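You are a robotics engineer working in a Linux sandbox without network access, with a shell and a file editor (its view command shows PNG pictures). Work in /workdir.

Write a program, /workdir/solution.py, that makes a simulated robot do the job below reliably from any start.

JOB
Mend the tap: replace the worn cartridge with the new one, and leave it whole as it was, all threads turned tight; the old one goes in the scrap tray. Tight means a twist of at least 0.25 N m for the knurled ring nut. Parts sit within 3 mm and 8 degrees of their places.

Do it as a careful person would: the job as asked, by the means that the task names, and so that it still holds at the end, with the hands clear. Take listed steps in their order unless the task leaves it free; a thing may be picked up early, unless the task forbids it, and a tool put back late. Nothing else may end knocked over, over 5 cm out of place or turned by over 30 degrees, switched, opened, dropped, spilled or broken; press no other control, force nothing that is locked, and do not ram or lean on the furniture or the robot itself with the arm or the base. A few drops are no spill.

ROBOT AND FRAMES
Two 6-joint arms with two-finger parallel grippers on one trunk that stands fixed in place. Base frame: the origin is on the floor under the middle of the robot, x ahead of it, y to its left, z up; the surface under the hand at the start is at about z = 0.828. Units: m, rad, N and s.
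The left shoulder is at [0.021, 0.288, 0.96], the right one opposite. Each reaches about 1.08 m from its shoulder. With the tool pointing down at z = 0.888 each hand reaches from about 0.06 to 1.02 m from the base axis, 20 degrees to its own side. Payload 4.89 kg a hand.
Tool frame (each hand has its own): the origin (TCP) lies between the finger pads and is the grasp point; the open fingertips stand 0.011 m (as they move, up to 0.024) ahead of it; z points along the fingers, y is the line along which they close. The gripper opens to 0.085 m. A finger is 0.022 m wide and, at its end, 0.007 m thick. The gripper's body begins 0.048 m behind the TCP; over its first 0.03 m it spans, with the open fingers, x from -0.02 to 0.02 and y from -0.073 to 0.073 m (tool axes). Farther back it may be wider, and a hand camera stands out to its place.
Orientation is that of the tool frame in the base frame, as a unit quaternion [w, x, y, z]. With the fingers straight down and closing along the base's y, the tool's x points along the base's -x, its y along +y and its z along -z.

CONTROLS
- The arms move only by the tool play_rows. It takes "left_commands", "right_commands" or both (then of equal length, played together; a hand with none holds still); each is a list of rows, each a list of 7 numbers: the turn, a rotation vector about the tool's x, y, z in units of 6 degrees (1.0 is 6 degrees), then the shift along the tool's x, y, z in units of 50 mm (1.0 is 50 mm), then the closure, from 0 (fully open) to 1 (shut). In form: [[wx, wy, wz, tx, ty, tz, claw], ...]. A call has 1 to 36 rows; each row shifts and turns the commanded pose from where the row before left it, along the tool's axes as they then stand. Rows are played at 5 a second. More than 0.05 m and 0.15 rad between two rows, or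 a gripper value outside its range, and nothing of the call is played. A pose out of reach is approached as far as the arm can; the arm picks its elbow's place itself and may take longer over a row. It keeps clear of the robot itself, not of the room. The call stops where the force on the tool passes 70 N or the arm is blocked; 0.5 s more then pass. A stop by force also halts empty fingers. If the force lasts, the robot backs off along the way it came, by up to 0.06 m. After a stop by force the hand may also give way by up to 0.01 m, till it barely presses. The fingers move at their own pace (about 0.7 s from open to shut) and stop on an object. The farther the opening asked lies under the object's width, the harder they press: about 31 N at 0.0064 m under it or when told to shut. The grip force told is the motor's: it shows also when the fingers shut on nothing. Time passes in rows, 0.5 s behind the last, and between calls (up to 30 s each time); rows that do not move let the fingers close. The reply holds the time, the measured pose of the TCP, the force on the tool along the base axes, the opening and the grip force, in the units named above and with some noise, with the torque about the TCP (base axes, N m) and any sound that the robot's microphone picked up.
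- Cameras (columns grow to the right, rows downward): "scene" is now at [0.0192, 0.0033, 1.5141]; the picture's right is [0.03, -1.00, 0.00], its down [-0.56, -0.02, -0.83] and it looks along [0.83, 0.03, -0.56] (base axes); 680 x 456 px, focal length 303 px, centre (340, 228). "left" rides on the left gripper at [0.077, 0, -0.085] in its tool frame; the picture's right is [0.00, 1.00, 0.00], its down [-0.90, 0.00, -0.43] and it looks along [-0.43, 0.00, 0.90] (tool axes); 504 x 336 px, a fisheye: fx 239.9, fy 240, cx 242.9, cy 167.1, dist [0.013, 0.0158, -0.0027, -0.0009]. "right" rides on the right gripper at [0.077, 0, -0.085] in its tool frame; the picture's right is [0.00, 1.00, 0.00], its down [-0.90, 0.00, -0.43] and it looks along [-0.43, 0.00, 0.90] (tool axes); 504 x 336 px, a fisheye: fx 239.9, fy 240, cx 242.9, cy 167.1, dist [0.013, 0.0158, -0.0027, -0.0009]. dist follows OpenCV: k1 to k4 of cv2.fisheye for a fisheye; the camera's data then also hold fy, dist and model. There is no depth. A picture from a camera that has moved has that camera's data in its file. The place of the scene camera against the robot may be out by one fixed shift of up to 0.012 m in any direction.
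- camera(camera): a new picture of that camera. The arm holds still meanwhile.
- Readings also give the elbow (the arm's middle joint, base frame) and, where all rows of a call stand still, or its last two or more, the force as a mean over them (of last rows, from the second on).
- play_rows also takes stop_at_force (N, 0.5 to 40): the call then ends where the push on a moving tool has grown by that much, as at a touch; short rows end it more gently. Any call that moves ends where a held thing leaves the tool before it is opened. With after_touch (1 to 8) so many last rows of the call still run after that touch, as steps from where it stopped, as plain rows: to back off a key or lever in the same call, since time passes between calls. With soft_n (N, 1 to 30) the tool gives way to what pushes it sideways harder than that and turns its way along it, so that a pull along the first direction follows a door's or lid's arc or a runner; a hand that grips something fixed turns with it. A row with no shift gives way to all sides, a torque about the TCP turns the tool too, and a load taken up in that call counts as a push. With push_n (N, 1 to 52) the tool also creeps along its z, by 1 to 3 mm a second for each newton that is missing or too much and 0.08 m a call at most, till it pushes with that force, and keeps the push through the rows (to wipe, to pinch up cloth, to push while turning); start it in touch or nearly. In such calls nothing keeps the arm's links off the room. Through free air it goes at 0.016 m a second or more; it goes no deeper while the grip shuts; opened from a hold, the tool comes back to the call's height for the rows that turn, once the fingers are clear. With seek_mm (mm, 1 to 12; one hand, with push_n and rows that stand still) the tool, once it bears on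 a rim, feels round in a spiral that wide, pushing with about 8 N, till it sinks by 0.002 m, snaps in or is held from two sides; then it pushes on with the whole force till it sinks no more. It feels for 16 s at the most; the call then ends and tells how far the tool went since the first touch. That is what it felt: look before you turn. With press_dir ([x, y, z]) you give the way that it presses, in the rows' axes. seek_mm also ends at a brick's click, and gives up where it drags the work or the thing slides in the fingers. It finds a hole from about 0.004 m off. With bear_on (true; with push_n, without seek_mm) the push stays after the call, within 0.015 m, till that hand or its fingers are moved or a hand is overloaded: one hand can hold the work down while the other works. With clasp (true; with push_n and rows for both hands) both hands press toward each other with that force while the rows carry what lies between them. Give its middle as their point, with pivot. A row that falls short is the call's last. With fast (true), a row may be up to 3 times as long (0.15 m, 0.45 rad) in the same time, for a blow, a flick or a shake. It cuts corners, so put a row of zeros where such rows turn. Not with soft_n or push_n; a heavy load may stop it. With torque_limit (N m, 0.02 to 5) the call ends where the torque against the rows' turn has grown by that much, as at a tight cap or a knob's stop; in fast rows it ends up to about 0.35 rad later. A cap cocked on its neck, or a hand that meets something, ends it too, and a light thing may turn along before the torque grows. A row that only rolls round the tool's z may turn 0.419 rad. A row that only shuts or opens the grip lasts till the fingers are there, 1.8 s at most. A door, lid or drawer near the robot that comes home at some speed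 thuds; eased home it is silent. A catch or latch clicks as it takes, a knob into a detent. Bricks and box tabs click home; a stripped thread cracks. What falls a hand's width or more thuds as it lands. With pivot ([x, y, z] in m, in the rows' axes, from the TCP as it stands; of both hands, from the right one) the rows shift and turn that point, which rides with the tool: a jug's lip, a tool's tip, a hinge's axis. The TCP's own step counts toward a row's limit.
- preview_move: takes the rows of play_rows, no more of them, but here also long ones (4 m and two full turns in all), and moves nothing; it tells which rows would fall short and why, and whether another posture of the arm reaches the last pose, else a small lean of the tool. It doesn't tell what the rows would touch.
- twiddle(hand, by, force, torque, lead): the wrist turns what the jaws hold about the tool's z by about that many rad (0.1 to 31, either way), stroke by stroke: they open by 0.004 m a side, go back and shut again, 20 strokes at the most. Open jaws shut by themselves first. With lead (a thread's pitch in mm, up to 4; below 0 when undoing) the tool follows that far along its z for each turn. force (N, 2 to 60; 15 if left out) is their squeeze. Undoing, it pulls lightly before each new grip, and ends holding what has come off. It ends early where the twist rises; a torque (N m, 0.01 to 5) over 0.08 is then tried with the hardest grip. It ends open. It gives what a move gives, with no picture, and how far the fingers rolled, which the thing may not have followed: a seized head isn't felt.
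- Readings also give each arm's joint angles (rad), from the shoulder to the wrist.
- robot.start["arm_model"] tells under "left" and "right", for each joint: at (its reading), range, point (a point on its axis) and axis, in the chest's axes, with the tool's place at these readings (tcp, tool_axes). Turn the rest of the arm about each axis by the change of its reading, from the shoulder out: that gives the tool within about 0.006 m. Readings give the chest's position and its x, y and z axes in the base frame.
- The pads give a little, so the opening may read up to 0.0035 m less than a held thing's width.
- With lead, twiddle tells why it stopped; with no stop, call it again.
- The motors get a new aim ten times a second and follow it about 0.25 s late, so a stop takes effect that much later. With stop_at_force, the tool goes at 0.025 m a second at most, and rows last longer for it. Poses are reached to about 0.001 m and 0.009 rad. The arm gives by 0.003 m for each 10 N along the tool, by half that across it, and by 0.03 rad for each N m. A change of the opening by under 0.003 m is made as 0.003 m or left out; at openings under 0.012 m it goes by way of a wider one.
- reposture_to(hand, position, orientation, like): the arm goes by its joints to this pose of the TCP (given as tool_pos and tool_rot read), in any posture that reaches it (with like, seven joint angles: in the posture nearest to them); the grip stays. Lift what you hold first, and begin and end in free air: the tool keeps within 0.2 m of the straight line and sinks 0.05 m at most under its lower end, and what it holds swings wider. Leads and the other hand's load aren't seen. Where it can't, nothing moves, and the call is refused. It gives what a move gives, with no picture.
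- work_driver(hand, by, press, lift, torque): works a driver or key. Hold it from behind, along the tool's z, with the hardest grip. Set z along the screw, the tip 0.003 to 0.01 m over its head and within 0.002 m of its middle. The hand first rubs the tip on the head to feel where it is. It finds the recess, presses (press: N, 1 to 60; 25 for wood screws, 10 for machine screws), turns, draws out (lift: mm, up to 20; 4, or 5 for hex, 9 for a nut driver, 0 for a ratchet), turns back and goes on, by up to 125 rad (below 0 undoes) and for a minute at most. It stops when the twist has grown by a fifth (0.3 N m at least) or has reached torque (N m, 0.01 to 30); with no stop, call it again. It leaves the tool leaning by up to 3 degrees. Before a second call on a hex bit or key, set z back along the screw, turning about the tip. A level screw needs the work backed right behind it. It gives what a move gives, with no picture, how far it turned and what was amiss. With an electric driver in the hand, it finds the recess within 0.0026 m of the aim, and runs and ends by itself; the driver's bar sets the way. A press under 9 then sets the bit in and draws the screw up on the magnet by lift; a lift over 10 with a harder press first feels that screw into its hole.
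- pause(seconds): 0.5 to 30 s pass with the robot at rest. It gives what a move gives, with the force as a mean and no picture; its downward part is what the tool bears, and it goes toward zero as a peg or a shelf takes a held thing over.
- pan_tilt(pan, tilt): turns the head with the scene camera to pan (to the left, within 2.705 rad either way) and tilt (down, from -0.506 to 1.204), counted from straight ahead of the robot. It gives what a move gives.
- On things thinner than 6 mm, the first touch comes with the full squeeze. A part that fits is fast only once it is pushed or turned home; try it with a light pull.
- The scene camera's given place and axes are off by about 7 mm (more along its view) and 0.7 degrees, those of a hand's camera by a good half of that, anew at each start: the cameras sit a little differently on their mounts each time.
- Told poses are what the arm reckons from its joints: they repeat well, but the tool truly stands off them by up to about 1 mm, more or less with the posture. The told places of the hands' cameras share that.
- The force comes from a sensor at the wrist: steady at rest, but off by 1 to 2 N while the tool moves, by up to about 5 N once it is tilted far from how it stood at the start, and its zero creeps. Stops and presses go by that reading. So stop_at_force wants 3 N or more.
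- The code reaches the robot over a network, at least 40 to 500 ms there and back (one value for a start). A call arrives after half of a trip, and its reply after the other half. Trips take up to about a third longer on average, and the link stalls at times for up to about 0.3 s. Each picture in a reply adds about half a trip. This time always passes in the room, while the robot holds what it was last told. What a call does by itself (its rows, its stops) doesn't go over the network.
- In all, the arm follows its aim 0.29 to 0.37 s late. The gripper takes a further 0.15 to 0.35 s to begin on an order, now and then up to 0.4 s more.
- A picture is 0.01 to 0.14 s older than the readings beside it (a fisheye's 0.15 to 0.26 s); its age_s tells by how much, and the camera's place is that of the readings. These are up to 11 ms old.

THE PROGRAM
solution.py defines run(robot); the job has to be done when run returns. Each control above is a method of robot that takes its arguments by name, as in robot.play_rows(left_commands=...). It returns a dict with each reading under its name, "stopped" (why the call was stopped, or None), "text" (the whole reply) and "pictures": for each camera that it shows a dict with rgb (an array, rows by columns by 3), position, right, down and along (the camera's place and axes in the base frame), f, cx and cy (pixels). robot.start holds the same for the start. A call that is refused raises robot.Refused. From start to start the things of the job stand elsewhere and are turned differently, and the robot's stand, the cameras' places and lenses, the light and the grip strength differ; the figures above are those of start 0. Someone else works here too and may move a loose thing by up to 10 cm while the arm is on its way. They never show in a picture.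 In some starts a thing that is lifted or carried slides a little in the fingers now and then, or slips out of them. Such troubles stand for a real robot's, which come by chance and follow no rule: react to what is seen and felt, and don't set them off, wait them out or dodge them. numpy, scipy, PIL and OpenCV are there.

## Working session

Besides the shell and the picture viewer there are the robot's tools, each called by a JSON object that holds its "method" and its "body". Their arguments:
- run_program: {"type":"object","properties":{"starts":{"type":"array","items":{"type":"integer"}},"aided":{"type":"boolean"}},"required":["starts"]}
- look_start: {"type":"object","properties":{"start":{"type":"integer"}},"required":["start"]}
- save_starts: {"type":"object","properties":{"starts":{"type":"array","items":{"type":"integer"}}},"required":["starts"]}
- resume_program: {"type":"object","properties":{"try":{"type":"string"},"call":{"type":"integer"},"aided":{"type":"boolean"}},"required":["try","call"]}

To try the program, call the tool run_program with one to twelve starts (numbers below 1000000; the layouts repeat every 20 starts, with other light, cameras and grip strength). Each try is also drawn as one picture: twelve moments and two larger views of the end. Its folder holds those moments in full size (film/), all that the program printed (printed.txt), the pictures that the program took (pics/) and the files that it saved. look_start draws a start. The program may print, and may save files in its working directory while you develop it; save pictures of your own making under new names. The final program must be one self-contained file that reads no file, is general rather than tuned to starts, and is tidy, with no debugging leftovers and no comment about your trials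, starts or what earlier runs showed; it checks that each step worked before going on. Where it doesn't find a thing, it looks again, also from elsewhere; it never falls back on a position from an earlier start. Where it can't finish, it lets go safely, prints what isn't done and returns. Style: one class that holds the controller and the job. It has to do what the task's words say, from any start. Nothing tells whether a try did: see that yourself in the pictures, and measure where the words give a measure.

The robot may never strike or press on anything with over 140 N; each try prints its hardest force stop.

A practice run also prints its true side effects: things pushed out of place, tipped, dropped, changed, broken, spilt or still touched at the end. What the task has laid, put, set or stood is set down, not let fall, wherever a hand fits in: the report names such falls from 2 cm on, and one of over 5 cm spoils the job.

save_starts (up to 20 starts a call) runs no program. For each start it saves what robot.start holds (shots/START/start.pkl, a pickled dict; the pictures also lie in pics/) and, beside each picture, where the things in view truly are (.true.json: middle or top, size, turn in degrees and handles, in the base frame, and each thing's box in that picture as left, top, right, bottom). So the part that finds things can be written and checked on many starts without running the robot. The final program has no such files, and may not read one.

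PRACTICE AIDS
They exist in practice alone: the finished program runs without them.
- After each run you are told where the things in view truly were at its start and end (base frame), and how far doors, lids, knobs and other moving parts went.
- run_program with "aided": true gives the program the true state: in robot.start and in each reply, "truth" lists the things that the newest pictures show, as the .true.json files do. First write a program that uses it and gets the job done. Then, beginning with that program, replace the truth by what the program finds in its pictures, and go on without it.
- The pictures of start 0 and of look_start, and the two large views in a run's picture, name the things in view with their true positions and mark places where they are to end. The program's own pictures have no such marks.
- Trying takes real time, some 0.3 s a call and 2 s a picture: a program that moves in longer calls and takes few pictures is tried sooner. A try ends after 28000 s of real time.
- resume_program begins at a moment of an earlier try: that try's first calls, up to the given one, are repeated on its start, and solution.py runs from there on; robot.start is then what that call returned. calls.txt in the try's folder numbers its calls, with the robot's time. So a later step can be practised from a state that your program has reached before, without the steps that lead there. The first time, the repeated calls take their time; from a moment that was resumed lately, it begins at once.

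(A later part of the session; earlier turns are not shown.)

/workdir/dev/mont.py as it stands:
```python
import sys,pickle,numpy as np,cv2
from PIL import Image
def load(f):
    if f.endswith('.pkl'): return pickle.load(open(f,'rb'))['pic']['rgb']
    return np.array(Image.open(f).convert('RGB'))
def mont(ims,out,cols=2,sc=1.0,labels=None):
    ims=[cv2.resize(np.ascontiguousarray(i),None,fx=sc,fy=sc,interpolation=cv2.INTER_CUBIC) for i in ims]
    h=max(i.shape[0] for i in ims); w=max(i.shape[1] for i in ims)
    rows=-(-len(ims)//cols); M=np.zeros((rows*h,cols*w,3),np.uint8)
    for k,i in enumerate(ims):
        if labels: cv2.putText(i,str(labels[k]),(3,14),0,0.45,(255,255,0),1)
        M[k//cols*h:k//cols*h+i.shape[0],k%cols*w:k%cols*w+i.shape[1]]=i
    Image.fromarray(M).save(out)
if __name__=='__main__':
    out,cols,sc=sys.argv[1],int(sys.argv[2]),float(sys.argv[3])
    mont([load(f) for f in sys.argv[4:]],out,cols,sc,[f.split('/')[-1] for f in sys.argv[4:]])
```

```bash
cd /workdir && cat src/30_vision.py
```

```text
# ---------------------------------------------------------------------------------------------- vision

def finger_reach(opening):
    """How far the fingertips stand ahead of the TCP at this opening."""
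    return np.interp(opening, [0.0, 0.024, 0.049, 0.056, 0.07, 0.085], [0.0243, 0.024, 0.0215, 0.0205, 0.0168, 0.011])


def gripper(opening):
    """The room that the fingers and their links take up, as a shape in the tool frame."""
    def contains(points):
        behind = finger_reach(opening) - points[..., 2]
        side = np.abs(points[..., 1]) - opening / 2
        links = np.maximum(behind - 0.03, 0)
        return ((behind > -0.0007) & (np.abs(points[..., 0]) < 0.012 + np.minimum(links, 0.008))
                & (side > -0.0007) & (side < 0.009 + 2 * links))
    return [SimpleNamespace(contains=contains, low=np.array([-0.02, -0.1, -0.08]), high=np.array([0.02, 0.1, 0.025]))]


def make_view(picture, mount, blockers=()):
    """A picture with its lens and its pose, corrected by how the camera sits on its mount."""
    told = pose(picture["position"])
    told[:3, :3] = Rotation.from_matrix(np.c_[picture["right"], picture["down"], picture["along"]]).as_matrix()
    rgb = np.asarray(picture["rgb"], np.float32)
    return SimpleNamespace(told=told, pose=told @ mount, image=cv2.GaussianBlur(rgb, (0, 0), 0.7), maps={},
                           focal=np.array([picture["f"], picture.get("fy", picture["f"])]),
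                           centre=np.array([picture["cx"], picture["cy"]]), dist=picture.get("dist"),
                           blockers=list(blockers))


def project(view, points):
    seen = (points - view.pose[:3, 3]) @ view.pose[:3, :3]
    if view.dist is None:
        scale = 1 / np.maximum(seen[..., 2], MM)
    else:
        off_axis = np.hypot(seen[..., 0], seen[..., 1]) + 1e-9
        angle = np.arctan2(off_axis, seen[..., 2])
        scale = angle * np.polyval([*view.dist[3::-1], 1], angle ** 2) / off_axis
    return view.centre + view.focal * seen[..., :2] * scale[..., None]


def read(image, pixels):
    """The image's values at a table of pixel positions; zero outside it."""
    return cv2.remap(image, pixels.astype(np.float32), None, cv2.INTER_LINEAR)


def feature_map(view, kind, blur):
    """Per pixel, how well it matches a paint, or (for "edge") the doubled angle of the edge that runs there."""
    if (kind, blur) not in view.maps:
        if blur:
            result = cv2.GaussianBlur(feature_map(view, kind, 0), (0, 0), blur) * (1 + blur / 3 if kind == "edge" else 1)
        elif kind == "edge":
            gx, gy = (cv2.Sobel(view.image, cv2.CV_32F, *order, scale=1 / 8) for order in ((1, 0), (0, 1)))
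            xx, yy, xy = (gx * gx).sum(2), (gy * gy).sum(2), (gx * gy).sum(2)
            result = np.dstack([xx - yy, 2 * xy]) / (xx + yy + 50)[..., None]
        else:
            hue, saturation, value = cv2.split(cv2.cvtColor(view.image / 255, cv2.COLOR_RGB2HSV))
            if kind == "grey":
                margin = np.minimum((0.33 - saturation) / 0.1, (value - 0.1) / 0.08)
            elif kind == "black":
                margin = (0.25 - value) / 0.1
            else:
                middle, tolerance, least = HUES[kind]
                margin = np.minimum((tolerance - np.abs(wrap(hue - middle, 360))) / 5, (saturation - least) / 0.15)
                margin = np.minimum(margin, (value - 0.08) / 0.05)
            result = np.clip(margin + 0.5, 0, 1)
        view.maps[kind, blur] = result.astype(np.float32)
    return view.maps[kind, blur]


def in_sight(view, points, bodies):
    """Which points lie in the picture with none of the (shape, pose) bodies before them."""
    pixels = project(view, points)
    clear = np.all((pixels > 4) & (pixels < np.array(view.image.shape[1::-1]) - 5), 1)
    for shape, where in [*bodies, *view.blockers]:
        start = carry(inverse(where), points)
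        ray = unit(carry(inverse(where), view.pose[:3, 3]) - start) + 1e-9
        for part in shape:
            walls = (np.array([part.low, part.high])[:, None] - start) / ray
            enter, leave = np.maximum(walls.min(0).max(1), 1.2 * MM), walls.max(0).min(1)
            test = clear & (enter < leave)
            if test.any():
                way = np.linspace(enter[test], leave[test], 16)[..., None]
                clear[test] = ~part.contains(start[test] + way * ray[test]).any(0)
    return clear


def outline(view, bodies, spacing=3):
    """Points on the visible edges of (shape, pose) bodies, `spacing` pixels apart, and the edges' directions."""
    found = []
    for shape, where in bodies:
        samples = np.concatenate([part.samples for part in shape])
        facing = np.einsum("nkc,nc->nk", samples[:, 2:], carry(inverse(where), view.pose[:3, 3]) - samples[:, 0]) > 0
        crease = np.einsum("nc,nc->n", samples[:, 2], samples[:, 3]) < 0.75
        samples = samples[(facing[:, 0] != facing[:, 1]) | (crease & facing[:, 0])] @ where[:3, :3].T
        samples[:, 0] += where[:3, 3]
        found.append(samples)
    found = np.concatenate(found)
    found = found[in_sight(view, found[:, 0] + 0.4 * MM * unit(found[:, 2] + found[:, 3]), bodies)]
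    _, kept = np.unique(np.floor(project(view, found[:, 0]) / spacing) @ [1, 1000], return_index=True)
    return found[kept, 0], found[kept, 1]


def painted(view, bodies):
    """For each painted solid of the bodies: its paint and points that the view should show in that paint."""
    result = []
    for shape, where in bodies:
        for part in shape:
            if part.paint:
                others = [([other for other in its if other is not part], at) for its, at in bodies]
                points = carry(where, part.cloud)
                points = points[in_sight(view, points, [body for body in others if body[0]])]
                if len(points) >= 6:
                    result.append((part.paint, points[:20]))
    return result


def edge_normals(view, points, directions):
    along = unit(project(view, points + 1e-4 * directions) - project(view, points))
    return np.stack([-along[..., 1], along[..., 0]], -1)


def match(view, bodies, shifts=np.zeros((1, 3)), blur=0, spacing=3):
    """How well the bodies agree with the picture, from 0 to about 1, at each of these shifts from their poses."""
    points, directions = outline(view, bodies, spacing)
    if len(points) * spacing < 40:
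        return np.zeros(len(shifts))
    nx, ny = edge_normals(view, points, directions).T
    field = read(feature_map(view, "edge", blur), project(view, points + shifts[:, None]))
    score = np.mean(field[..., 0] * (nx * nx - ny * ny) + field[..., 1] * 2 * nx * ny, 1)
    paints = [read(feature_map(view, paint, blur / 2), project(view, spots + shifts[:, None])).mean(1)
              for paint, spots in painted(view, bodies)]
    return score * (0.4 + 0.6 * np.mean(paints, 0)) if paints else score


def edge_offsets(view, pixels, normals, reach):
    """How far along each normal the picture's likeliest edge lies, and a weight that tells how clear it is."""
    steps = np.arange(-reach - 1.5, reach + 1.6, 0.5)
    line = pixels[:, None] + steps[:, None] * normals[:, None]
    profile = sum(read(view.image, line + side * normals[:, None, ::-1] * [1, -1]) for side in (-1, 0, 1)) / 3
    slope = np.linalg.norm(profile[:, 2:] - profile[:, :-2], axis=2)
    low, mid, high, steps = slope[:, :-2], slope[:, 1:-1], slope[:, 2:], steps[2:-2]
    clearness = (mid >= low) * (mid > high) * mid ** 2 / (mid ** 2 + 100)
    best = np.argmax(clearness * np.exp(-(steps / reach) ** 2), 1)
    low, mid, high, clearness = (table[np.arange(len(best)), best] for table in (low, mid, high, clearness))
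    return steps[best] + 0.25 * (high - low) / np.maximum(2 * mid - low - high, 1e-6) * (clearness > 0), clearness


def fit(views, groups, mount_freedom=0.0, reaches=(4, 3, 2, 2, 1.5, 1.5)):
    """Move each group's pose, and the camera's mount if that is free, till the edges lie on those in the views.

    A group has bodies (shape, pose within the group), a pose, and a freedom: the matrix whose columns are the
    shifts and turns (base axes) that the pose may take, each as long as it is uncertain.
    """
    count = 6 * len(groups) + 6
    total = np.zeros(count)
    mount_freedom = np.eye(6) * mount_freedom
    for reach in reaches:
        tables, offsets, weights = [], [], []
        for view in views:
            for k, group in enumerate(groups):
                points, directions = outline(view, placed(group))
                if len(points) == 0:
                    continue
                pixels, normals = project(view, points), edge_normals(view, points, directions)
                slope = np.stack([np.sum((project(view, points + 1e-5 * axis) - pixels) * normals, 1) / 1e-5
                                  for axis in np.eye(3)], 1)
                table = np.zeros((len(points), count))
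                table[:, 6 * k:6 * k + 6] = np.c_[slope, np.cross(points - group.pose[:3, 3], slope)] @ group.freedom
                table[:, -6:] = -np.c_[slope @ view.pose[:3, :3],
                                       np.cross(points - view.pose[:3, 3], slope) @ view.pose[:3, :3]] @ mount_freedom
                offset, weight = edge_offsets(view, pixels, normals, reach)
                tables.append(table), offsets.append(offset), weights.append(weight)
        if not tables:
            return
        table, offset, weight = np.vstack(tables), np.concatenate(offsets), np.concatenate(weights)
        step = np.zeros(count)
        for _ in range(5):
            trust = weight / (1 + ((offset - table @ step) / (0.35 * reach)) ** 2)
            step = np.linalg.solve(table.T @ (table * trust[:, None]) + np.eye(count), table.T @ (trust * offset) - total)
        total += step
        for group, part in zip(groups, step.reshape(-1, 6)):
            change = group.freedom @ part
            group.pose = pose(group.pose[:3, 3] + change[:3], change[3:]) @ shifted(group.pose, -group.pose[:3, 3])
        change = mount_freedom @ step[-6:]
        for view in views:
            view.pose = view.pose @ pose(change[:3], change[3:])


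def placed(group):
    return [(shape, group.pose @ within) for shape, within in group.bodies]


def make_group(bodies, where, freedom):
    return SimpleNamespace(bodies=bodies, pose=where, freedom=np.eye(6) * freedom)


def spun(where, angle):
    """The pose turned about the vertical through its own place."""
    return upright(where[:3, 3], angle) @ shifted(where, -where[:3, 3])


def grid(radius, step):
    line = step * np.arange(-np.ceil(radius / step), np.ceil(radius / step) + 1)
    return np.array([[x, y, 0] for x in line for y in line])


def search(view, bodies, guesses, radius, freedom):
    """The best match of the bodies within a level radius of the (pose, yaw span) guesses, and its pose."""
    size = max(np.linalg.norm(carry(within, part.samples[:, 0])[:, :2], axis=1).max()
               for shape, within in bodies for part in shape)
    pixel = np.linalg.norm(guesses[0][0][:3, 3] - view.pose[:3, 3]) / view.focal[0]
    step = min(np.clip(size / 7, 2 * pixel, 5 * pixel), max(radius / 2, 2 * pixel))
    turn, tile = 1.3 * step / size, 120 * pixel
    tiles = [shift for shift in grid(max(radius - tile / 2, 0), tile) if np.linalg.norm(shift) < radius + tile / 2]
    trials = [(shifted(spun(where, angle), shift), span) for where, span in guesses for shift in tiles
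              for angle in turn * np.arange(-round(span / turn), round(span / turn) + 1)]
    shifts = grid(min(radius, tile / 2), step)
    for keep in (10, 5, 2):
        scored = []
        for where, span in trials:
            scores = match(view, placed(make_group(bodies, where, 0)), shifts, round(step / pixel) * 0.6, 4)
            scored.append((scores.max(), shifted(where, shifts[scores.argmax()]), span))
        scored = sorted(scored, key=lambda entry: -entry[0])[:keep]
        if step < 2.5 * pixel and keep < 10:
            break
        step, turn = max(step / 2, pixel), turn / 2
        shifts = grid(2 * step, step)
        trials = [(spun(where, angle), span) for _, where, span in scored for angle in ((-turn, 0, turn) if span else (0,))]
    groups = [make_group(bodies, where, freedom) for _, where, _ in scored[:2]]
    for group in groups:
        fit([view], [group])
    return max(((match(view, placed(group))[0], group.pose) for group in groups), key=lambda entry: entry[0])
```

```bash
cd /workdir && sed -n 222,335p src/50_job.py; cat dev/lib.py dev/events.py; ls runs
```

```text
        """The tray or stand that is under the point by this margin, if any, and the height of what is there."""
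        for name in FLOORS.keys() & self.places.keys():
            local, base = carry(inverse(self.places[name]), point)[:2], SHAPES[name][0]
            if np.all((local > base.low[:2] + margin) & (local < base.high[:2] - margin)):
                return name, BENCH + FLOORS[name]
        return None, BENCH

    def look(self, hand):
        """A view from the hand's camera. How the hand holds its load is measured anew in it."""
        self.wait(hand)
        picture = self.robot.camera(camera=hand.side)["pictures"][hand.side]
        view = make_view(picture, np.eye(4) if hand.mount is None else hand.mount,
                         [(gripper(self.width(hand)), self.tool(hand))])
        if hand.holds:
            self.measure_grip(hand, view)
            view.blockers.append((SHAPES[hand.holds], self.tool(hand) @ hand.grip))
        return view

    def measure_grip(self, hand, view):
        """Fit the held part to the view; it may have slid along the pads or swung between them."""
        tool, bodies = self.tool(hand), self.bodies(hand.holds)
        pinch = tool @ pose((0, 0, 0.015))
        slides = lattice((-0.008, 0, -0.004), (0.008, 0, 0.012), 0.0021)[81:] @ tool[:3, :3].T
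        trials = []
        for swing in np.arange(-6, 7) * 0.08:
            for spin in (-0.1, 0, 0.1) if PARTS[hand.holds].keyed else (0,):
                where = pinch @ pose(turn=(0, swing, spin)) @ inverse(pinch) @ tool @ hand.grip
                scores = match(view, [(SHAPES[hand.holds], where)], slides, 1.2)
                trials.append((scores.max() - 0.05 * abs(swing), shifted(where, slides[scores.argmax()])))
        results = []
        for where in [tool @ hand.grip] + [where for _, where in sorted(trials, key=lambda entry: -entry[0])[:3]]:
            freedom = np.kron(np.eye(2), tool[:3, :3])
            freedom[:3, 3:] = np.cross(tool[:3, :3].T, where[:3, 3] - pinch[:3, 3]).T
            group = make_group(bodies, where, 0)
            group.freedom = freedom * IN_FINGERS
            if not PARTS[hand.holds].keyed:
                group.freedom[3:] -= np.outer(where[:3, 2], where[:3, 2] @ group.freedom[3:])
            fit([view], [group])
            results.append((match(view, placed(group))[0] + (0 if results else 0.02), group.pose))
        score, where = max(results, key=lambda entry: entry[0])
        if score > 0.6 * SEEN:
            hand.grip = inverse(tool) @ where

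    def measure(self, view, name, freedom=ON_BENCH, radius=0.012):
        """Fit a thing to the view near where it is thought to be. Tells whether it is there."""
        keyed = name not in PARTS or PARTS[name].keyed
        freedom = freedom * [1, 1, 1, 1, 1, bool(keyed)]
        score, where = search(view, self.bodies(name), [(self.places[name], 0.1 if keyed else 0)], radius, freedom)
        if name == "new cartridge" and score > 0.7 * SEEN:
            where = self.turn_to_lug(view, where)
            score = match(view, [(SHAPES[name], where)])[0]
        if score > SEEN:
            self.places[name] = where
        return score > SEEN

    def turn_to_lug(self, view, where):
        """The cartridge's pose turned to where its red lug shows, or turned well on where none shows."""
        shape = SHAPES["new cartridge"]
        turns = [where @ upright((0, 0, 0), angle) for angle in np.arange(90) * TURN / 90]
        spots = np.array([carry(turned, shape[-1].cloud) for turned in turns])
        red = read(feature_map(view, "red", 0.7), project(view, spots)).mean(1)
        if red.max() < 0.3:
            return turns[35]
        group = make_group([(shape, np.eye(4))], turns[red.argmax()], ON_BENCH)
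        fit([view], [group])
        return group.pose

    def guesses(self, name, around):
        """The ways in which a thing may stand at a place, each with the span of yaws to be tried."""
        ground = pose((*around[:2, 3], BENCH + (0.004 if name in PARTS else 0)))
        if name not in PARTS:
            return [(ground, np.pi if name == "tap" else np.pi / 2)]
        return [(ground, np.pi if name == "lever" else 0)]

    def spot(self, view, name, around, radius):
        """Search a view for a thing, leaving out what is known to be something else."""
        score, where = search(view, self.bodies(name), self.guesses(name, around), radius, ON_BENCH * [1, 1, 4, 1, 1, 1])
        if score > 0.85 * SEEN:
            self.places[name] = shifted(where, (self.floor_under(where[:3, 3])[1] * (name in PARTS)
                                                + BENCH * (name not in PARTS) - where[2, 3]) * UP)
        return score > 0.85 * SEEN

    def hunt(self, hand, name):
        """Look for a thing from above where it was last known, and then from further and further off."""
        around = self.places.get(name, WORKPLACE)
        for shift in sorted(grid(0.4, 0.2), key=np.linalg.norm):
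            middle = shifted(around, shift)
            if abs(middle[0, 3] - WORKPLACE[0, 3]) < 0.3 and abs(middle[1, 3]) < 0.6:
                self.travel(hand, self.within_reach(hand, tool_down((*middle[:2, 3], OVERVIEW))))
                if self.spot(self.look(hand), name, middle, 0.15):
                    return
        raise RuntimeError(f"the {name} is not to be seen")

    def approach(self, hand, name, hover, **options):
        """Go to hover() and measure the thing from there, until it is seen where it was expected."""
        for _ in range(6):
            if name not in self.places:
                self.hunt(hand, name)
            expected = self.places[name]
            self.travel(hand, hover())
            view = self.look(hand)
            if not self.measure(view, name, **options):
                self.hunt(hand, name)
            elif (distance(expected, self.places[name]) < 0.008
                  and np.linalg.norm(rotation_vector(expected @ inverse(self.places[name]))) < 0.25):
                return view
        raise RuntimeError(f"the {name} does not stay where it was seen")

    def calibrate(self, hand, tray):
        """Find how the hand's camera sits on its mount, from views of the tap and a tray from all sides."""
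        def over(name, height, yaw=0.0, pitch=0.0):
            return self.within_reach(hand, tool_down((*self.places[name][:2, 3], height), yaw, pitch))

        rough = dict(freedom=ON_BENCH * [1, 1, 8, 1, 1, 1], radius=0.05)
import sys,glob,pickle,time,json
sys.path.insert(0,'/workdir/dev')
for _f in sorted(glob.glob('/workdir/src/[123]*.py')): exec(compile(open(_f).read(),_f,'exec'))
from mont import mont
np.set_printoptions(precision=2,suppress=True,linewidth=200)
def q2pose(p,q):
    T=pose(p); T[:3,:3]=Rotation.from_quat([q[1],q[2],q[3],q[0]]).as_matrix(); return T
def loadv(run,name,mount=None,hand=None):
    d=pickle.load(open(f'{run}/{name}.pkl','rb')); p=d['pic']; r=d['read']
    if hand is None: hand=min(('left','right'),key=lambda h:np.linalg.norm(np.array(r[h+'_tool_pos'])-p['position']))
    T=q2pose(r[hand+'_tool_pos'],r[hand+'_tool_rot']); w=r[hand+'_gripper_width']
    v=make_view(p,np.eye(4) if mount is None else mount,[(gripper(w),T)]); v.rgb=p['rgb']; v.tool=T; v.name=name
    v.truth={t['name']:t for t in d['truth'] or [] if 'tilt' in t}; return v
TN={'tap':'spare mixer tap','lever':'tap lever','dome':'cover dome','nut':'knurled ring nut','new cartridge':'new cartridge','worn cartridge':'worn cartridge','parts tray':'tap parts tray','scrap tray':'scrap tray'}
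OFF={'tap':(-.031,.0675),'lever':(-.0325,.0175),'dome':(0,.0155),'nut':(0,.008),'new cartridge':(-.0015,.036),'worn cartridge':(-.0015,.036),'parts tray':(0,.0065),'scrap tray':(0,.015)}
def tpose(truth,n):
    t=truth[TN[n]]; return upright(t['centre'],np.radians(t['yaw']+90))@pose((-OFF[n][0],0,-OFF[n][1]))
def G(bodies,T,free): return SimpleNamespace(bodies=bodies,pose=T,freedom=np.diag(free) if np.ndim(free)==1 else free)
def B(n,z=0): return (SHAPES[n],pose((0,0,z)))
def draw(v,bodies,sc=2.5,size=None,spacing=3):
    im=cv2.resize(v.rgb,None,fx=sc,fy=sc,interpolation=cv2.INTER_CUBIC); P,_=outline(v,bodies,spacing)
    if len(P)==0: return im if size is None else im[:int(size*sc),:int(size*sc)]
    uv=(project(v,P)+.5)*sc-.5
    for u in uv: cv2.circle(im,(int(u[0]*8),int(u[1]*8)),7,(0,255,0),-1,cv2.LINE_AA,3)
    if size:
        s=int(size*sc); c=(uv.min(0)+uv.max(0))/2; x0=int(np.clip(c[0]-s/2,0,im.shape[1]-s)); y0=int(np.clip(c[1]-s/2,0,im.shape[0]-s)); im=im[y0:y0+s,x0:x0+s]
    return im
RUNS=sorted(glob.glob('/workdir/runs/013_*'))+['/workdir/runs/009_start0']
PLANAR=[.02,.02,.001,0,0,.2]
import sys,json,numpy as np
from scipy.spatial.transform import Rotation as Rot
np.set_printoptions(precision=1,suppress=True)
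def q2R(q): return Rot.from_quat([q[1],q[2],q[3],q[0]]).as_matrix()
N=['spare mixer tap','new cartridge','worn cartridge','cover dome','tap lever','knurled ring nut','scrap tray','tap parts tray']
for run in sys.argv[1:]:
    print('==',run); prev={}; cur=None; snd=[]
    for k,l in enumerate(open(run+'/truth.jsonl')):
        r=json.loads(l)
        if r['L']: cur=r
        if r.get('heard'): snd.append('%.0f:%s'%(cur['t'],r['heard']))
        for n in N:
            if n not in r['things']: continue
            v=r['things'][n]; p=np.array(v[:3]); rel={}
            for h in 'LR':
                R=q2R(cur[h+'q']); hy=np.degrees(np.arctan2(-R[0,1],R[1,1]))
                rel[h]=(R.T@(p-cur[h])*1000,(v[3]-hy+180)%360-180)
            if n in prev:
                p0,v0,rel0,t0=prev[n]
                still=np.linalg.norm(p-p0)<0.0025 and abs((v[3]-v0[3]+180)%360-180)<3 and abs(v[4]-v0[4])<2
                held=any(np.linalg.norm(rel[h][0]-rel0[h][0])<1.9 and abs((rel[h][1]-rel0[h][1]+180)%360-180)<2.5 for h in 'LR') and abs(v[4]-v0[4])<2
                if not still and not held:
                    h=min('LR',key=lambda h:np.linalg.norm(rel0[h][0]))
                    print('  t %.0f-%.0f'%(t0,cur['t']),n,v0,'->',v,'| in',h,rel0[h][0],round(rel0[h][1]),'->',rel[h][0],round(rel[h][1]),'w',cur[h+'w'])
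            prev[n]=(p,v,rel,cur['t'])
    print('  ',' '.join(snd))
002_start0
003_start0
004_start0
005_start0
006_start0
007_start0
008_start0
009_start0
010_start0
011_start0
012_start0
013_start1
013_start17
013_start4
013_start5
013_start6
013_start8
```

{"method": "run_program", "body": {"starts": [0,2], "aided": true}}

```text
start 0: the program ran to its end; ended at 987 s after 507 calls; force stops 0; side effects: none; picture: runs/014_start0/film.png
truly, at the start (base frame, m): spare mixer tap middle [0.641, -0.061, 0.895], turned -92.0 degrees; new cartridge middle [0.626, 0.15, 0.868], turned 168.0 degrees; cover dome middle [0.672, -0.062, 0.964], turned -92.0 degrees; tap lever middle [0.639, -0.061, 0.999], turned -92.0 degrees; scrap tray top [0.573, -0.257, 0.832], turned -104.0 degrees; scrap tray middle [0.573, -0.257, 0.843], turned -104.0 degrees; rechargeable battery middle [0.78, -0.25, 0.853], turned -80.0 degrees
truly, at the end (base frame, m): spare mixer tap middle [0.641, -0.061, 0.895], turned -92.0 degrees; cover dome middle [0.672, -0.062, 0.964], turned -92.0 degrees; tap lever middle [0.639, -0.061, 0.999], turned -91.0 degrees; worn cartridge middle [0.576, -0.255, 0.868], turned -105.0 degrees; scrap tray top [0.573, -0.257, 0.832], turned -104.0 degrees; mixer tap leaflet middle [0.62, 0.607, 0.961], turned -91.0 degrees
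truly, parts that move: battery tester test button slides from 0 (shut) to 3 (open) mm: -0 at the start, -0 to -0 on the way, -0 at the end; scent diffuser mist button slides from 0 (shut) to 3 (open) mm: -0 at the start, -0 to -0 on the way, -0 at the end; top centre bench drawer slides from 0 (shut) to 380 (open) mm: 0 at the start, 0 to 0 on the way, 0 at the end; wax warmer heat dial turns from 0 (shut) to 180 (open) degrees: 0 at the start, 0 to 0 on the way, 0 at the end; middle centre bench drawer slides from 0 (shut) to 380 (open) mm: 0 at the start, 0 to 0 on the way, 0 at the end; ultrasonic cleaner start button slides from 0 (shut) to 3 (open) mm: -0 at the start, -0 to -0 on the way, -0 at the end; ultraviolet box lid turns from 0 (shut) to 100 (open) degrees: -0 at the start, -0 to -0 on the way, -0 at the end; top right bench drawer slides from 0 (shut) to 380 (open) mm: 0 at the start, 0 to 0 on the way, 0 at the end
The tap is mended.
t 986.6 calls 507 cpu 31

start 2: the program ran to its end; ended at 774 s after 475 calls; force stops 0; side effects: none; picture: runs/014_start2/film.png
truly, at the start (base frame, m): spare mixer tap middle [0.663, 0.047, 0.895], turned -113.0 degrees; new cartridge middle [0.692, 0.23, 0.868], turned -135.0 degrees; cover dome middle [0.692, 0.035, 0.964], turned -113.0 degrees; tap lever middle [0.662, 0.048, 0.999], turned -113.0 degrees; scrap tray top [0.666, -0.15, 0.832], turned -85.0 degrees; tap parts tray middle [0.663, 0.31, 0.834], turned -90.0 degrees; scrap tray middle [0.666, -0.15, 0.843], turned -85.0 degrees
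truly, at the end (base frame, m): spare mixer tap middle [0.664, 0.047, 0.895], turned -113.0 degrees; cover dome middle [0.692, 0.035, 0.964], turned -114.0 degrees; tap lever middle [0.662, 0.048, 0.999], turned -113.0 degrees; worn cartridge middle [0.669, -0.147, 0.868], turned -115.0 degrees; scrap tray top [0.666, -0.15, 0.832], turned -85.0 degrees
truly, parts that move: battery tester test button slides from 0 (shut) to 3 (open) mm: -0 at the start, -0 to -0 on the way, -0 at the end; top centre bench drawer slides from 0 (shut) to 380 (open) mm: 0 at the start, 0 to 0 on the way, 0 at the end; wax warmer heat dial turns from 0 (shut) to 180 (open) degrees: 0 at the start, 0 to 0 on the way, 0 at the end; scent diffuser mist button slides from 0 (shut) to 3 (open) mm: -0 at the start, -0 to -0 on the way, -0 at the end; middle centre bench drawer slides from 0 (shut) to 380 (open) mm: 0 at the start, 0 to 0 on the way, 0 at the end; ultraviolet box lid turns from 0 (shut) to 100 (open) degrees: -0 at the start, -0 to -0 on the way, -0 at the end; top right bench drawer slides from 0 (shut) to 380 (open) mm: 0 at the start, 0 to 0 on the way, 0 at the end
Trouble while trying to press on the lever: the lever does not go onto its seat
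The tap is mended.
t 774.1 calls 475 cpu 33
```

```bash
cd /workdir && ls runs/014_start0 | head -20; grep -v ' \. ' runs/014_start0/log.txt | cut -c1-170
```

```text
calls.txt
film
film.png
log.txt
p001.pkl
p006.pkl
p009.pkl
p012.pkl
p015.pkl
p018.pkl
p021.pkl
p024.pkl
p027.pkl
p031.pkl
p046.pkl
p050.pkl
p056.pkl
p063.pkl
p078.pkl
p082.pkl
  0 t  0  > survey
  1 t  0   = spot tap True q0.40 (array([679.3, -65. , 828. ]), 'err [ 7.3 -2.8  0.5] yaw -0.2 tilt 0.0/0') cpu11
  1 t  0   = spot parts tray True q0.78 (array([630.8, 229.8, 828. ]), '') cpu2
  1 t  0   = spot scrap tray True q0.62 (array([ 575.9, -256.7,  828. ]), 'err [2.9 0.3 0. ] yaw 0.8 tilt 0.0/0') cpu1
  6 t 22    = measure tap True q0.68 err [-0.1 -4.3 -5.1] yaw -0.3 tilt 0.0/0 cpu1
 24 t 58    = measure parts tray True q0.77 err [-0.6 -4.5 -1.9] yaw -0.1 tilt 0.0/0 cpu0
 27 t 61    = measure parts tray True q0.76 err [-1.1 -4.4 -1.5] yaw -0.2 tilt 0.0/0 cpu0
 27 t 61   = calibrate left parts tray [ 4.3  1.9 -3.2] [-0.5  3.3  0.5] err [ 0.3  0.8 -0.8] yaw -0.4 tilt 0.0/0 cpu3
 27 t 61   = spot new cartridge True q0.49 (array([625.4, 148.3, 832. ]), 'err [-2.1 -1.8  0. ] yaw 103.2 tilt 0.0/0') cpu0
 27 t 61  > pick_up left lever
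 31 t 70   = measure tap True q0.68 err [ 0.1  0.9 -0.6] yaw -0.4 tilt 0.0/0 cpu1
 41 t 88  > put_down left parts tray
 46 t 97   = measure_grip left lever q0.53 grip [-0.8  0.4 25.6] [-0.4 -0.3] err [ 0.6  0.1 -0.6] yaw 0.1 tilt 0.4/0 cpu0
 46 t 97   = measure parts tray True q0.70 err [ 1.1 -0.5 -0.5] yaw 0.0 tilt 0.0/0 cpu0
 46 t 97   = measure new cartridge True q0.52 err [-0.6 -0.6 -0.8] yaw 0.2 tilt 0.0/0 cpu0
 50 t104   = measure_grip left lever q0.52 grip [-2.9  0.6 27.5] [-0.  -0.6] err [ 2.1  0.4 -3.3] yaw 0.3 tilt 0.4/1 cpu0
 56 t114   = measure lever True q0.56 err [ 0.1  0.5 -0.4] yaw -0.7 tilt 0.0/0 cpu0
 57 t118  > pick_up left dome
 63 t127   = measure tap True q0.72 err [ 0.3  0.9 -1.1] yaw -0.4 tilt 0.0/0 cpu1
 73 t146  > put_down left parts tray
 78 t155   = measure_grip left dome q0.55 grip [ 0.4  0.3 22.5] [-0.2 -0.1] err [ 0.7  0.2 -0.6] yaw 0.2 tilt 0.3/0 cpu0
 78 t155   = measure parts tray True q0.74 err [ 1.8  2.1 -0.9] yaw 0.3 tilt 0.0/0 cpu0
 78 t155   = measure new cartridge True q0.58 err [-1.9 -2.7 -0.9] yaw 135.2 tilt 0.0/0 cpu0
 82 t162   = measure_grip left dome q0.49 grip [-0.2  0.5 22.5] [-0.3 -0. ] err [ 0.3  0.1 -0.3] yaw 0.2 tilt 0.3/0 cpu0
 88 t171   = measure dome True q0.67 err [ 0.1  0.1 -0.3] yaw 0.2 tilt 0.0/0 cpu0
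 89 t176  > unscrew left
 94 t183   = measure tap True q0.63 err [ 0.4  0.9 -1.4] yaw -0.5 tilt 0.0/0 cpu0
148 t326  > put_down left parts tray
153 t334   = measure_grip left nut q0.43 grip [-1.9  0.6 23.7] [-0. -0.] err [ 1.3  0.7 -1.7] yaw -107.7 tilt 0.2/0 cpu0
153 t334   = measure parts tray True q0.84 err [ 1.1  0.8 -0.5] yaw -0.3 tilt 0.0/0 cpu0
153 t334   = measure lever True q0.49 err [ 0.6  1.3 -1. ] yaw -1.8 tilt 0.0/0 cpu0
153 t334   = measure dome True q0.83 err [-0.5  0.3 -0.8] yaw 0.2 tilt 0.0/0 cpu0
153 t334   = measure new cartridge True q0.56 err [-0.5  0.  -1.5] yaw 0.6 tilt 0.0/0 cpu0
157 t340   = measure_grip left nut q0.47 grip [-1.2  0.3 23.5] [-0.4 -0. ] err [ 1.4  0.6 -1.7] yaw -107.2 tilt 0.5/0 cpu0
163 t351   = measure nut True q0.58 err [ 0.4  0.6 -1.2] yaw -107.2 tilt 0.0/0 cpu0
164 t355  > scrap
169 t365    = measure tap True q0.57 err [-4.  -1.4 -3.7] yaw -0.1 tilt 0.0/0 cpu0
187 t399    = measure scrap tray True q0.68 err [ -1.9  -1.2 -12.4] yaw 0.3 tilt 0.0/0 cpu0
187 t399   = calibrate right scrap tray [ 2.5  2.2 -3. ] [-3.5 -2.1 -0.5] err [-1.7  0.5  0.7] yaw -0.1 tilt 0.0/0 cpu2
187 t399   > pick_up right worn cartridge
191 t407    = measure tap True q0.55 err [-1.3  0.3  0.5] yaw 0.1 tilt 0.0/0 cpu0
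197 t419   > put_down right scrap tray
202 t427    = measure_grip right worn cartridge q0.43 grip [12.4  0.3 63.5] [-16.2   0.1] err [-0.9  0.5  0.3] yaw 0.1 tilt 2.3/0 cpu0
202 t427    = measure scrap tray True q0.62 err [ 1.7  0.6 -3.6] yaw 0.2 tilt 0.0/0 cpu0
206 t433    = measure_grip right worn cartridge q0.37 grip [12.7  0.7 63.4] [-16.4   0.1] err [-1.1  0.   0.2] yaw 0.1 tilt 0.2/2 cpu0
212 t443    = measure worn cartridge True q0.49 err [-2.2 -0.5  0.8] yaw 1.1 tilt 0.0/0 cpu0
213 t447  > offer left new cartridge
213 t447   > pick_up left new cartridge
220 t460    = measure new cartridge True q0.54 err [ 0.4 -0.6 -1.7] yaw 0.7 tilt 0.0/0 cpu0
234 t486   = measure_grip left new cartridge q0.61 grip [-0.1  0.1 79.6] [-0.8  0.3] err [ 0.8  0.1 -1.7] yaw -0.0 tilt 1.0/0 cpu0
234 t486   = measure tap True q0.63 err [ 0.2  0.9 -0.5] yaw -0.4 tilt 0.0/0 cpu0
240 t495   = gap left 39.8 cpu0
241 t500   = gap left -0.9 cpu0
242 t502  > confirm left new cartridge
245 t506   = measure tap True q0.66 err [ 0.6  1.3 -0.6] yaw -0.3 tilt 0.0/0 cpu0
245 t506  > screw_on
245 t506   > offer left nut
245 t506    > pick_up left nut
251 t516     = measure nut True q0.60 err [ 0.8  0.2 -2.1] yaw -107.2 tilt 0.0/0 cpu0
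265 t543    = measure_grip left nut q0.43 grip [-0.4  0.4 23.1] [-0.6 -0.1] err [ 1.2  0.2 -1.1] yaw -107.2 tilt 0.7/0 cpu0
265 t543    = measure tap True q0.71 err [ 0.6  1.  -0.1] yaw -0.5 tilt 0.0/0 cpu0
271 t552    = gap left 51.4 cpu0
272 t558    = gap left 4.4 cpu0
314 t673   = twist left 0.01 nut yaw 11.0 cpu0
327 t694   = twist left 0.13 nut yaw 10.0 cpu0
332 t701   = twist left 0.15 nut yaw 7.0 cpu0
337 t708   = twist left 0.14 nut yaw 5.0 cpu0
342 t714   = twist left 0.23 nut yaw 3.0 cpu0
347 t721   = twist left 0.27 nut yaw 2.0 cpu0
352 t727   = twist left 0.28 nut yaw 0.0 cpu0
357 t734   = twist left 0.24 nut yaw -1.0 cpu0
362 t742   = twist left 0.15 nut yaw -1.0 cpu0
367 t748   = twist left 0.21 nut yaw -2.0 cpu0
372 t755   = twist left 0.15 nut yaw -2.0 cpu0
377 t762   = twist left 0.03 nut yaw -2.0 cpu0
382 t769   = twist left -0.07 nut yaw -2.0 cpu0
387 t776   = twist left -0.04 nut yaw -2.0 cpu0
392 t782   = twist left -0.17 nut yaw -2.0 cpu0
397 t789   = twist left 0.21 nut yaw -2.0 cpu0
402 t796   = twist left 0.20 nut yaw -2.0 cpu0
407 t802   = twist left 0.28 nut yaw -3.0 cpu0
412 t809   = twist left 0.33 nut yaw -4.0 cpu0
417 t816   = twist left 0.39 nut yaw -4.0 cpu0
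422 t823   = twist left 0.41 nut yaw -5.0 cpu0
423 t824   > confirm left nut
426 t829    = measure tap True q0.62 err [ 0.4  1.5 -0.6] yaw -0.6 tilt 0.0/0 cpu0
427 t832  > press_on dome
427 t832   > offer left dome
427 t832    > pick_up left dome
433 t842     = measure dome True q0.71 err [ 0.2  0.1 -0.9] yaw 0.2 tilt 0.0/0 cpu0
447 t868    = measure_grip left dome q0.57 grip [ 0.3  0.6 22.8] [-0.6  0. ] err [ 0.1  0.3 -1. ] yaw -0.3 tilt 0.8/0 cpu0
447 t868    = measure tap True q0.69 err [ 0.2  1.2 -0.8] yaw -0.6 tilt 0.0/0 cpu0
453 t878    = gap left 56.2 cpu0
454 t884    = gap left 2.1 cpu0
456 t889   > confirm left dome
459 t894    = measure tap True q0.70 err [ 0.6  1.2 -0.4] yaw -0.5 tilt 0.0/0 cpu0
460 t897  > press_on lever
460 t897   > offer left lever
460 t897    > pick_up left lever
466 t907     = measure lever True q0.62 err [ 1.   0.9 -1.6] yaw -0.2 tilt 0.0/0 cpu0
480 t934    = measure_grip left lever q0.64 grip [-2.5  0.4 26.5] [2.9 0.4] err [ 2.8  1.  -5. ] yaw -1.3 tilt 2.5/0 cpu0
480 t934    = measure tap True q0.69 err [ 0.2  1.1 -0.4] yaw -0.5 tilt 0.0/0 cpu1
486 t944    = gap left 22.6 cpu0
487 t946    = gap left 15.9 cpu0
487 t946    = gap left 15.9 cpu0
488 t948    = gap left 16.0 cpu0
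489 t953    = gap left -0.6 cpu0
490 t955    = gap left -0.8 cpu0
492 t960   > confirm left lever
495 t964    = measure tap True q0.70 err [ 0.4  0.9 -0.8] yaw -0.2 tilt 0.0/0 cpu1
495 t964  > scrap
500 t975   = measure scrap tray True q0.67 err [-0.4  0.6 -5.6] yaw 0.1 tilt 0.0/0 cpu0
503 t979   = measure worn cartridge True q0.51 err [-2.3  0.1  0.8] yaw 1.1 tilt 0.0/0 cpu0
503 t979  > withdraw left
506 t985  > withdraw right
```

View /workdir/runs/014_start0/film.png

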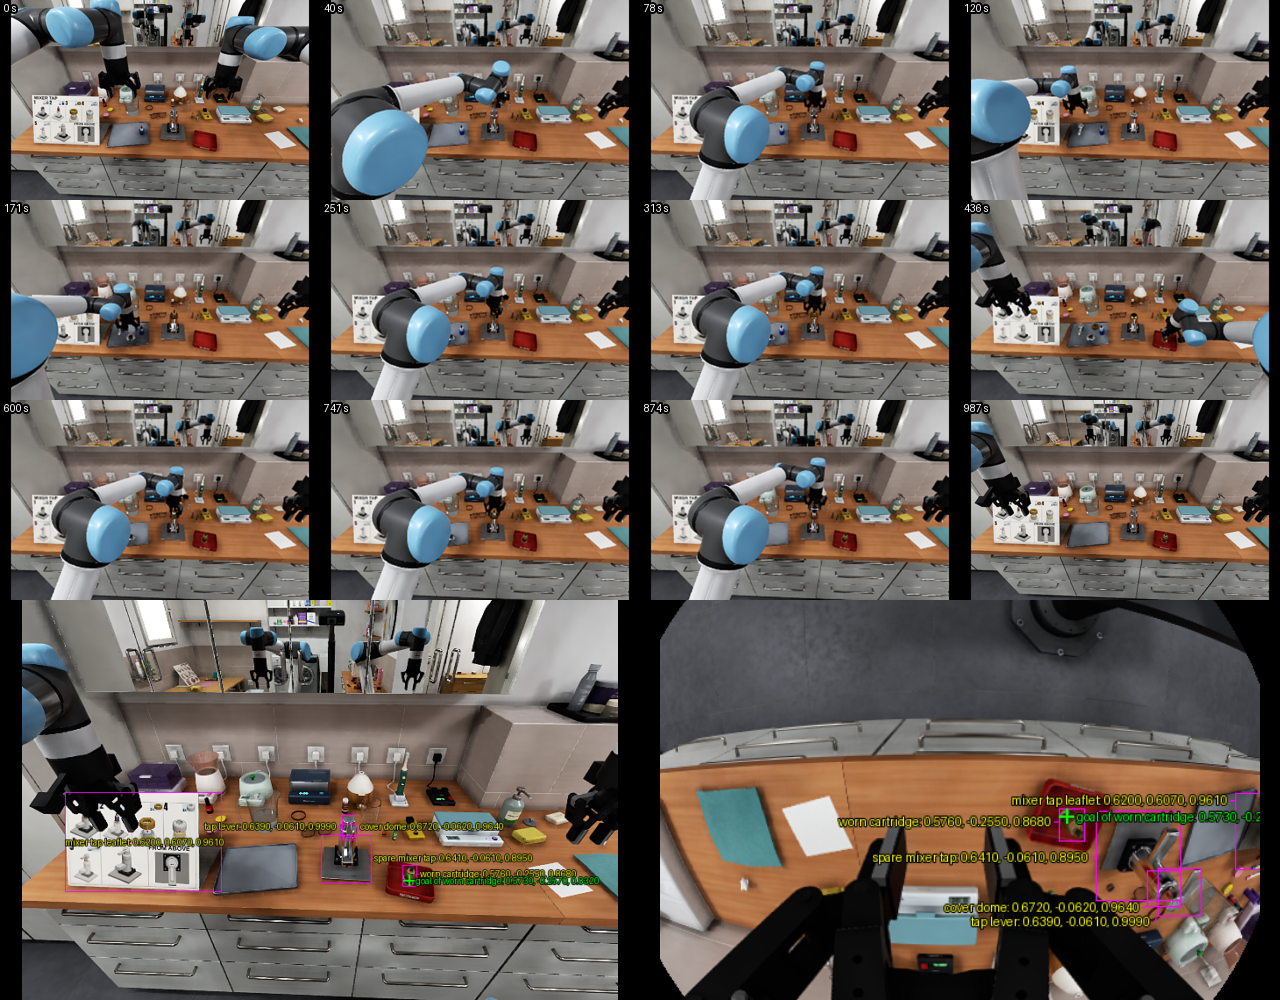

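```bash
cd /workdir && awk '$1>=270 && $1<=424' runs/014_start0/log.txt | cut -c1-170; awk '$1>=478 && $1<=495' runs/014_start0/log.txt | cut -c1-170
```

```text
270 t551    . l 1 at [ 671.9  -61.8 1026.7] F [-0.3  0.6 -0.4] Tz 0.01 w49.2  
271 t552    = gap left 51.4 cpu0
272 t558    . l 22 stop_a=6 at [671.9 -61.7 979.8] F [-0.8  0.5  1.4] Tz 0.01 w49.2 the force on the tool changed by a 
272 t558    = gap left 4.4 cpu0
275 t566   . l 15 at [672.6 -61.7 978.1] F [-0.3  0.8 -0.1] Tz 0.01 w66.3  
277 t568   . l 1 at [672.4 -60.6 978.1] F [-0.3  0.5 -0.2] Tz 0.01 w66.3  
279 t571   . l 1 at [672.2 -61.7 979. ] F [-0.3  0.7  0. ] Tz 0.02 w66.3  
282 t583   . l 36 push_n=3 torque=0.15 at [672.1 -61.6 978. ] F [-3.7 -1.2  4.4] Tz 0.07 w49.6  
284 t594   . l 36 at [673.2 -61.  975.7] F [-0.6  0.8  0.1] Tz 0.01 w65.5  
286 t596   . l 1 at [673.3 -60.9 976.9] F [-0.5  0.7  0.2] Tz 0.01 w65.5  
288 t599   . l 1 at [672.4 -60.8 977.7] F [-0.3  0.9  0.3] Tz 0.03 w65.5  
291 t611   . l 36 push_n=3 torque=0.15 at [671.3 -61.8 976.5] F [-5.9 -1.2  4.7] Tz 0.05 w49.2  
293 t622   . l 36 at [674.4 -60.7 974.9] F [-0.3  0.7  0.1] Tz 0.02 w65.2  
295 t624   . l 1 at [672.4 -60.6 976.4] F [-0.5  0.6  0.6] Tz 0.01 w65.2  
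297 t627   . l 1 at [672.6 -61.9 976. ] F [-0.5  1.1 -0.2] Tz 0.01 w65.2  
300 t639   . l 36 push_n=3 torque=0.15 at [672.2 -61.8 974.9] F [-3.6 -0.5  1.3] Tz 0.07 w48.8  
302 t650   . l 36 at [673.6 -60.6 974.5] F [-0.4  0.6  0.3] Tz 0.02 w65.2  
304 t653   . l 1 at [672.6 -61.8 974.6] F [-0.3  0.6  0.4] Tz 0.01 w65.2  
306 t656   . l 1 at [672.5 -60.9 974.9] F [-0.3  0.5 -0.1] Tz 0.01 w65.2  
309 t666   . l 36 push_n=3 torque=0.15 at [671.8 -62.1 974.4] F [-1.4  0.5  2.4] Tz -0.16 w48.8 the torque grew by the amount aske 
314 t673   = twist left 0.01 nut yaw 11.0 cpu0
316 t678   . l 13 at [672.5 -61.2 973.6] F [-0.1  0.2  0.5] Tz 0.02 w65.2  
318 t681   . l 1 at [672.5 -61.1 973.7] F [-0.2  0.5  0.6] Tz 0.02 w65.2  
320 t684   . l 1 at [672.4 -61.2 973.5] F [-0.2  0.3  0.1] Tz 0.01 w65.2  
323 t689   . l 1 at [672.6 -61.3 973.8] F [-1.1  1.   1. ] Tz 0.21 w49.2  
327 t694   = twist left 0.13 nut yaw 10.0 cpu0
328 t696   . l 1 at [672.6 -61.3 973.8] F [-1.4  1.2  1.1] Tz 0.27 w49.2  
332 t701   = twist left 0.15 nut yaw 7.0 cpu0
333 t702   . l 1 at [672.6 -61.4 973.8] F [-1.1  0.6  0.3] Tz 0.31 w49.2  
337 t708   = twist left 0.14 nut yaw 5.0 cpu0
338 t709   . l 1 at [672.6 -61.4 973.8] F [0.6 0.  0.2] Tz 0.43 w49.2  
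342 t714   = twist left 0.23 nut yaw 3.0 cpu0
343 t715   . l 1 at [672.7 -61.4 973.7] F [ 0.4 -0.4 -0.1] Tz 0.38 w49.2  
347 t721   = twist left 0.27 nut yaw 2.0 cpu0
348 t722   . l 1 at [672.7 -61.5 973.6] F [-0.4  0.2  0. ] Tz 0.55 w49.2  
352 t727   = twist left 0.28 nut yaw 0.0 cpu0
353 t729   . l 1 at [672.8 -61.4 973.5] F [0.2 0.2 0.1] Tz 0.59 w49.2  
357 t734   = twist left 0.24 nut yaw -1.0 cpu0
358 t736   . l 1 at [672.9 -61.5 973.4] F [-1.   1.   0.1] Tz 0.49 w49.6  
362 t742   = twist left 0.15 nut yaw -1.0 cpu0
363 t743   . l 1 at [673.2 -61.6 973.8] F [-0.2  0.1  0.2] Tz 0.5 w49.6  
367 t748   = twist left 0.21 nut yaw -2.0 cpu0
368 t750   . l 1 at [673.2 -61.6 974.2] F [-0.4  0.3  0.1] Tz 0.45 w49.6  
372 t755   = twist left 0.15 nut yaw -2.0 cpu0
373 t757   . l 1 at [673.4 -61.6 974.7] F [-0.4  0.8  0.6] Tz 0.29 w49.6  
377 t762   = twist left 0.03 nut yaw -2.0 cpu0
378 t764   . l 1 at [673.4 -61.7 974.5] F [0.  0.4 0.3] Tz 0.34 w49.6  
382 t769   = twist left -0.07 nut yaw -2.0 cpu0
383 t770   . l 1 at [673.4 -61.7 974.4] F [0.1 0.3 0.5] Tz 0.28 w49.2  
387 t776   = twist left -0.04 nut yaw -2.0 cpu0
388 t777   . l 1 at [673.3 -61.8 974.3] F [-0.3  0.6  0.8] Tz 0.17 w49.2  
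392 t782   = twist left -0.17 nut yaw -2.0 cpu0
393 t784   . l 1 at [673.4 -61.8 974.2] F [-0.3  0.1  0.2] Tz 0.48 w48.8  
397 t789   = twist left 0.21 nut yaw -2.0 cpu0
398 t790   . l 1 at [673.2 -61.9 973.9] F [-0.4  0.7  1.1] Tz 0.65 w48.5  
402 t796   = twist left 0.20 nut yaw -2.0 cpu0
403 t797   . l 1 at [673.2 -61.9 973.8] F [-1.   1.5  1.1] Tz 0.79 w48.8  
407 t802   = twist left 0.28 nut yaw -3.0 cpu0
408 t804   . l 1 at [673.  -61.9 973.6] F [-0.5 -2.   0.1] Tz 0.58 w48.8  
412 t809   = twist left 0.33 nut yaw -4.0 cpu0
413 t811   . l 1 at [673.1 -61.9 974.3] F [ 0.4 -2.7  0. ] Tz 0.67 w49.2  
417 t816   = twist left 0.39 nut yaw -4.0 cpu0
418 t817   . l 1 at [673.2 -61.9 974.1] F [ 0.  -3.6  0.1] Tz 0.6 w49.2  
422 t823   = twist left 0.41 nut yaw -5.0 cpu0
423 t824   > confirm left nut
424 t828    . l 2 stop_a=15 at [ 672.9  -61.4 1028.6] F [-0.5  0.6  0.2] Tz 0.01 w65.5  
478 t933    . l 19 at [ 671.4  -61.4 1053.6] F [-0.1  0.8 -0.9] Tz 0.01 w41.6  
480 t934    = measure_grip left lever q0.64 grip [-2.5  0.4 26.5] [2.9 0.4] err [ 2.8  1.  -5. ] yaw -1.3 tilt 2.5/0 cpu0
480 t934    = measure tap True q0.69 err [ 0.2  1.1 -0.4] yaw -0.5 tilt 0.0/0 cpu1
481 t937    . l 2 at [ 670.5  -61.9 1029.7] F [-0.1  0.2 -0.5] Tz 0.02 w41.6  
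483 t940    . l 1 at [ 671.9  -61.7 1029.8] F [-0.3  0.7 -0.5] Tz 0.02 w41.6  
485 t942    . l 1 at [ 670.9  -61.7 1029.3] F [-0.1  0.6 -0.7] Tz 0.03 w41.6  
486 t944    = gap left 22.6 cpu0
487 t946    . l 12 stop_a=6 at [ 671.5  -61.4 1022.6] F [2.1 0.3 0.2] Tz 0.03 w41.6 the force on the tool changed by a 
487 t946    = gap left 15.9 cpu0
487 t946    = gap left 15.9 cpu0
488 t948    . l 9 stop_a=6 at [ 671.2  -61.5 1022.7] F [1.9 0.1 0.6] Tz 0.04 w41.6 the force on the tool changed by a 
488 t948    = gap left 16.0 cpu0
489 t953    . l 8 push_n=8 seek_m=3 at [ 673.9  -62.  1006.1] F [0.1 0.9 2. ] Tz 0.02 w41.6 it sank and bears again, or is hel 
489 t953    = gap left -0.6 cpu0
490 t955    . l 2 stop_a=6 at [ 673.9  -62.  1005.9] F [-1.1  1.4  6.3] Tz 0.02 w41.6  
490 t955    = gap left -0.8 cpu0
491 t958   . l 16 stop_a=26 at [ 673.7  -62.1 1001. ] F [-1.6  1.7  1.8] Tz 0.03 w41.6 the force on the tool changed by a snap
492 t960   > confirm left lever
493 t962    . l 2 stop_a=15 at [ 673.5  -61.6 1042.3] F [-0.1  0.9  0.2] Tz 0.01 w55.7  
495 t964    = measure tap True q0.70 err [ 0.4  0.9 -0.8] yaw -0.2 tilt 0.0/0 cpu1
495 t964  > scrap
```

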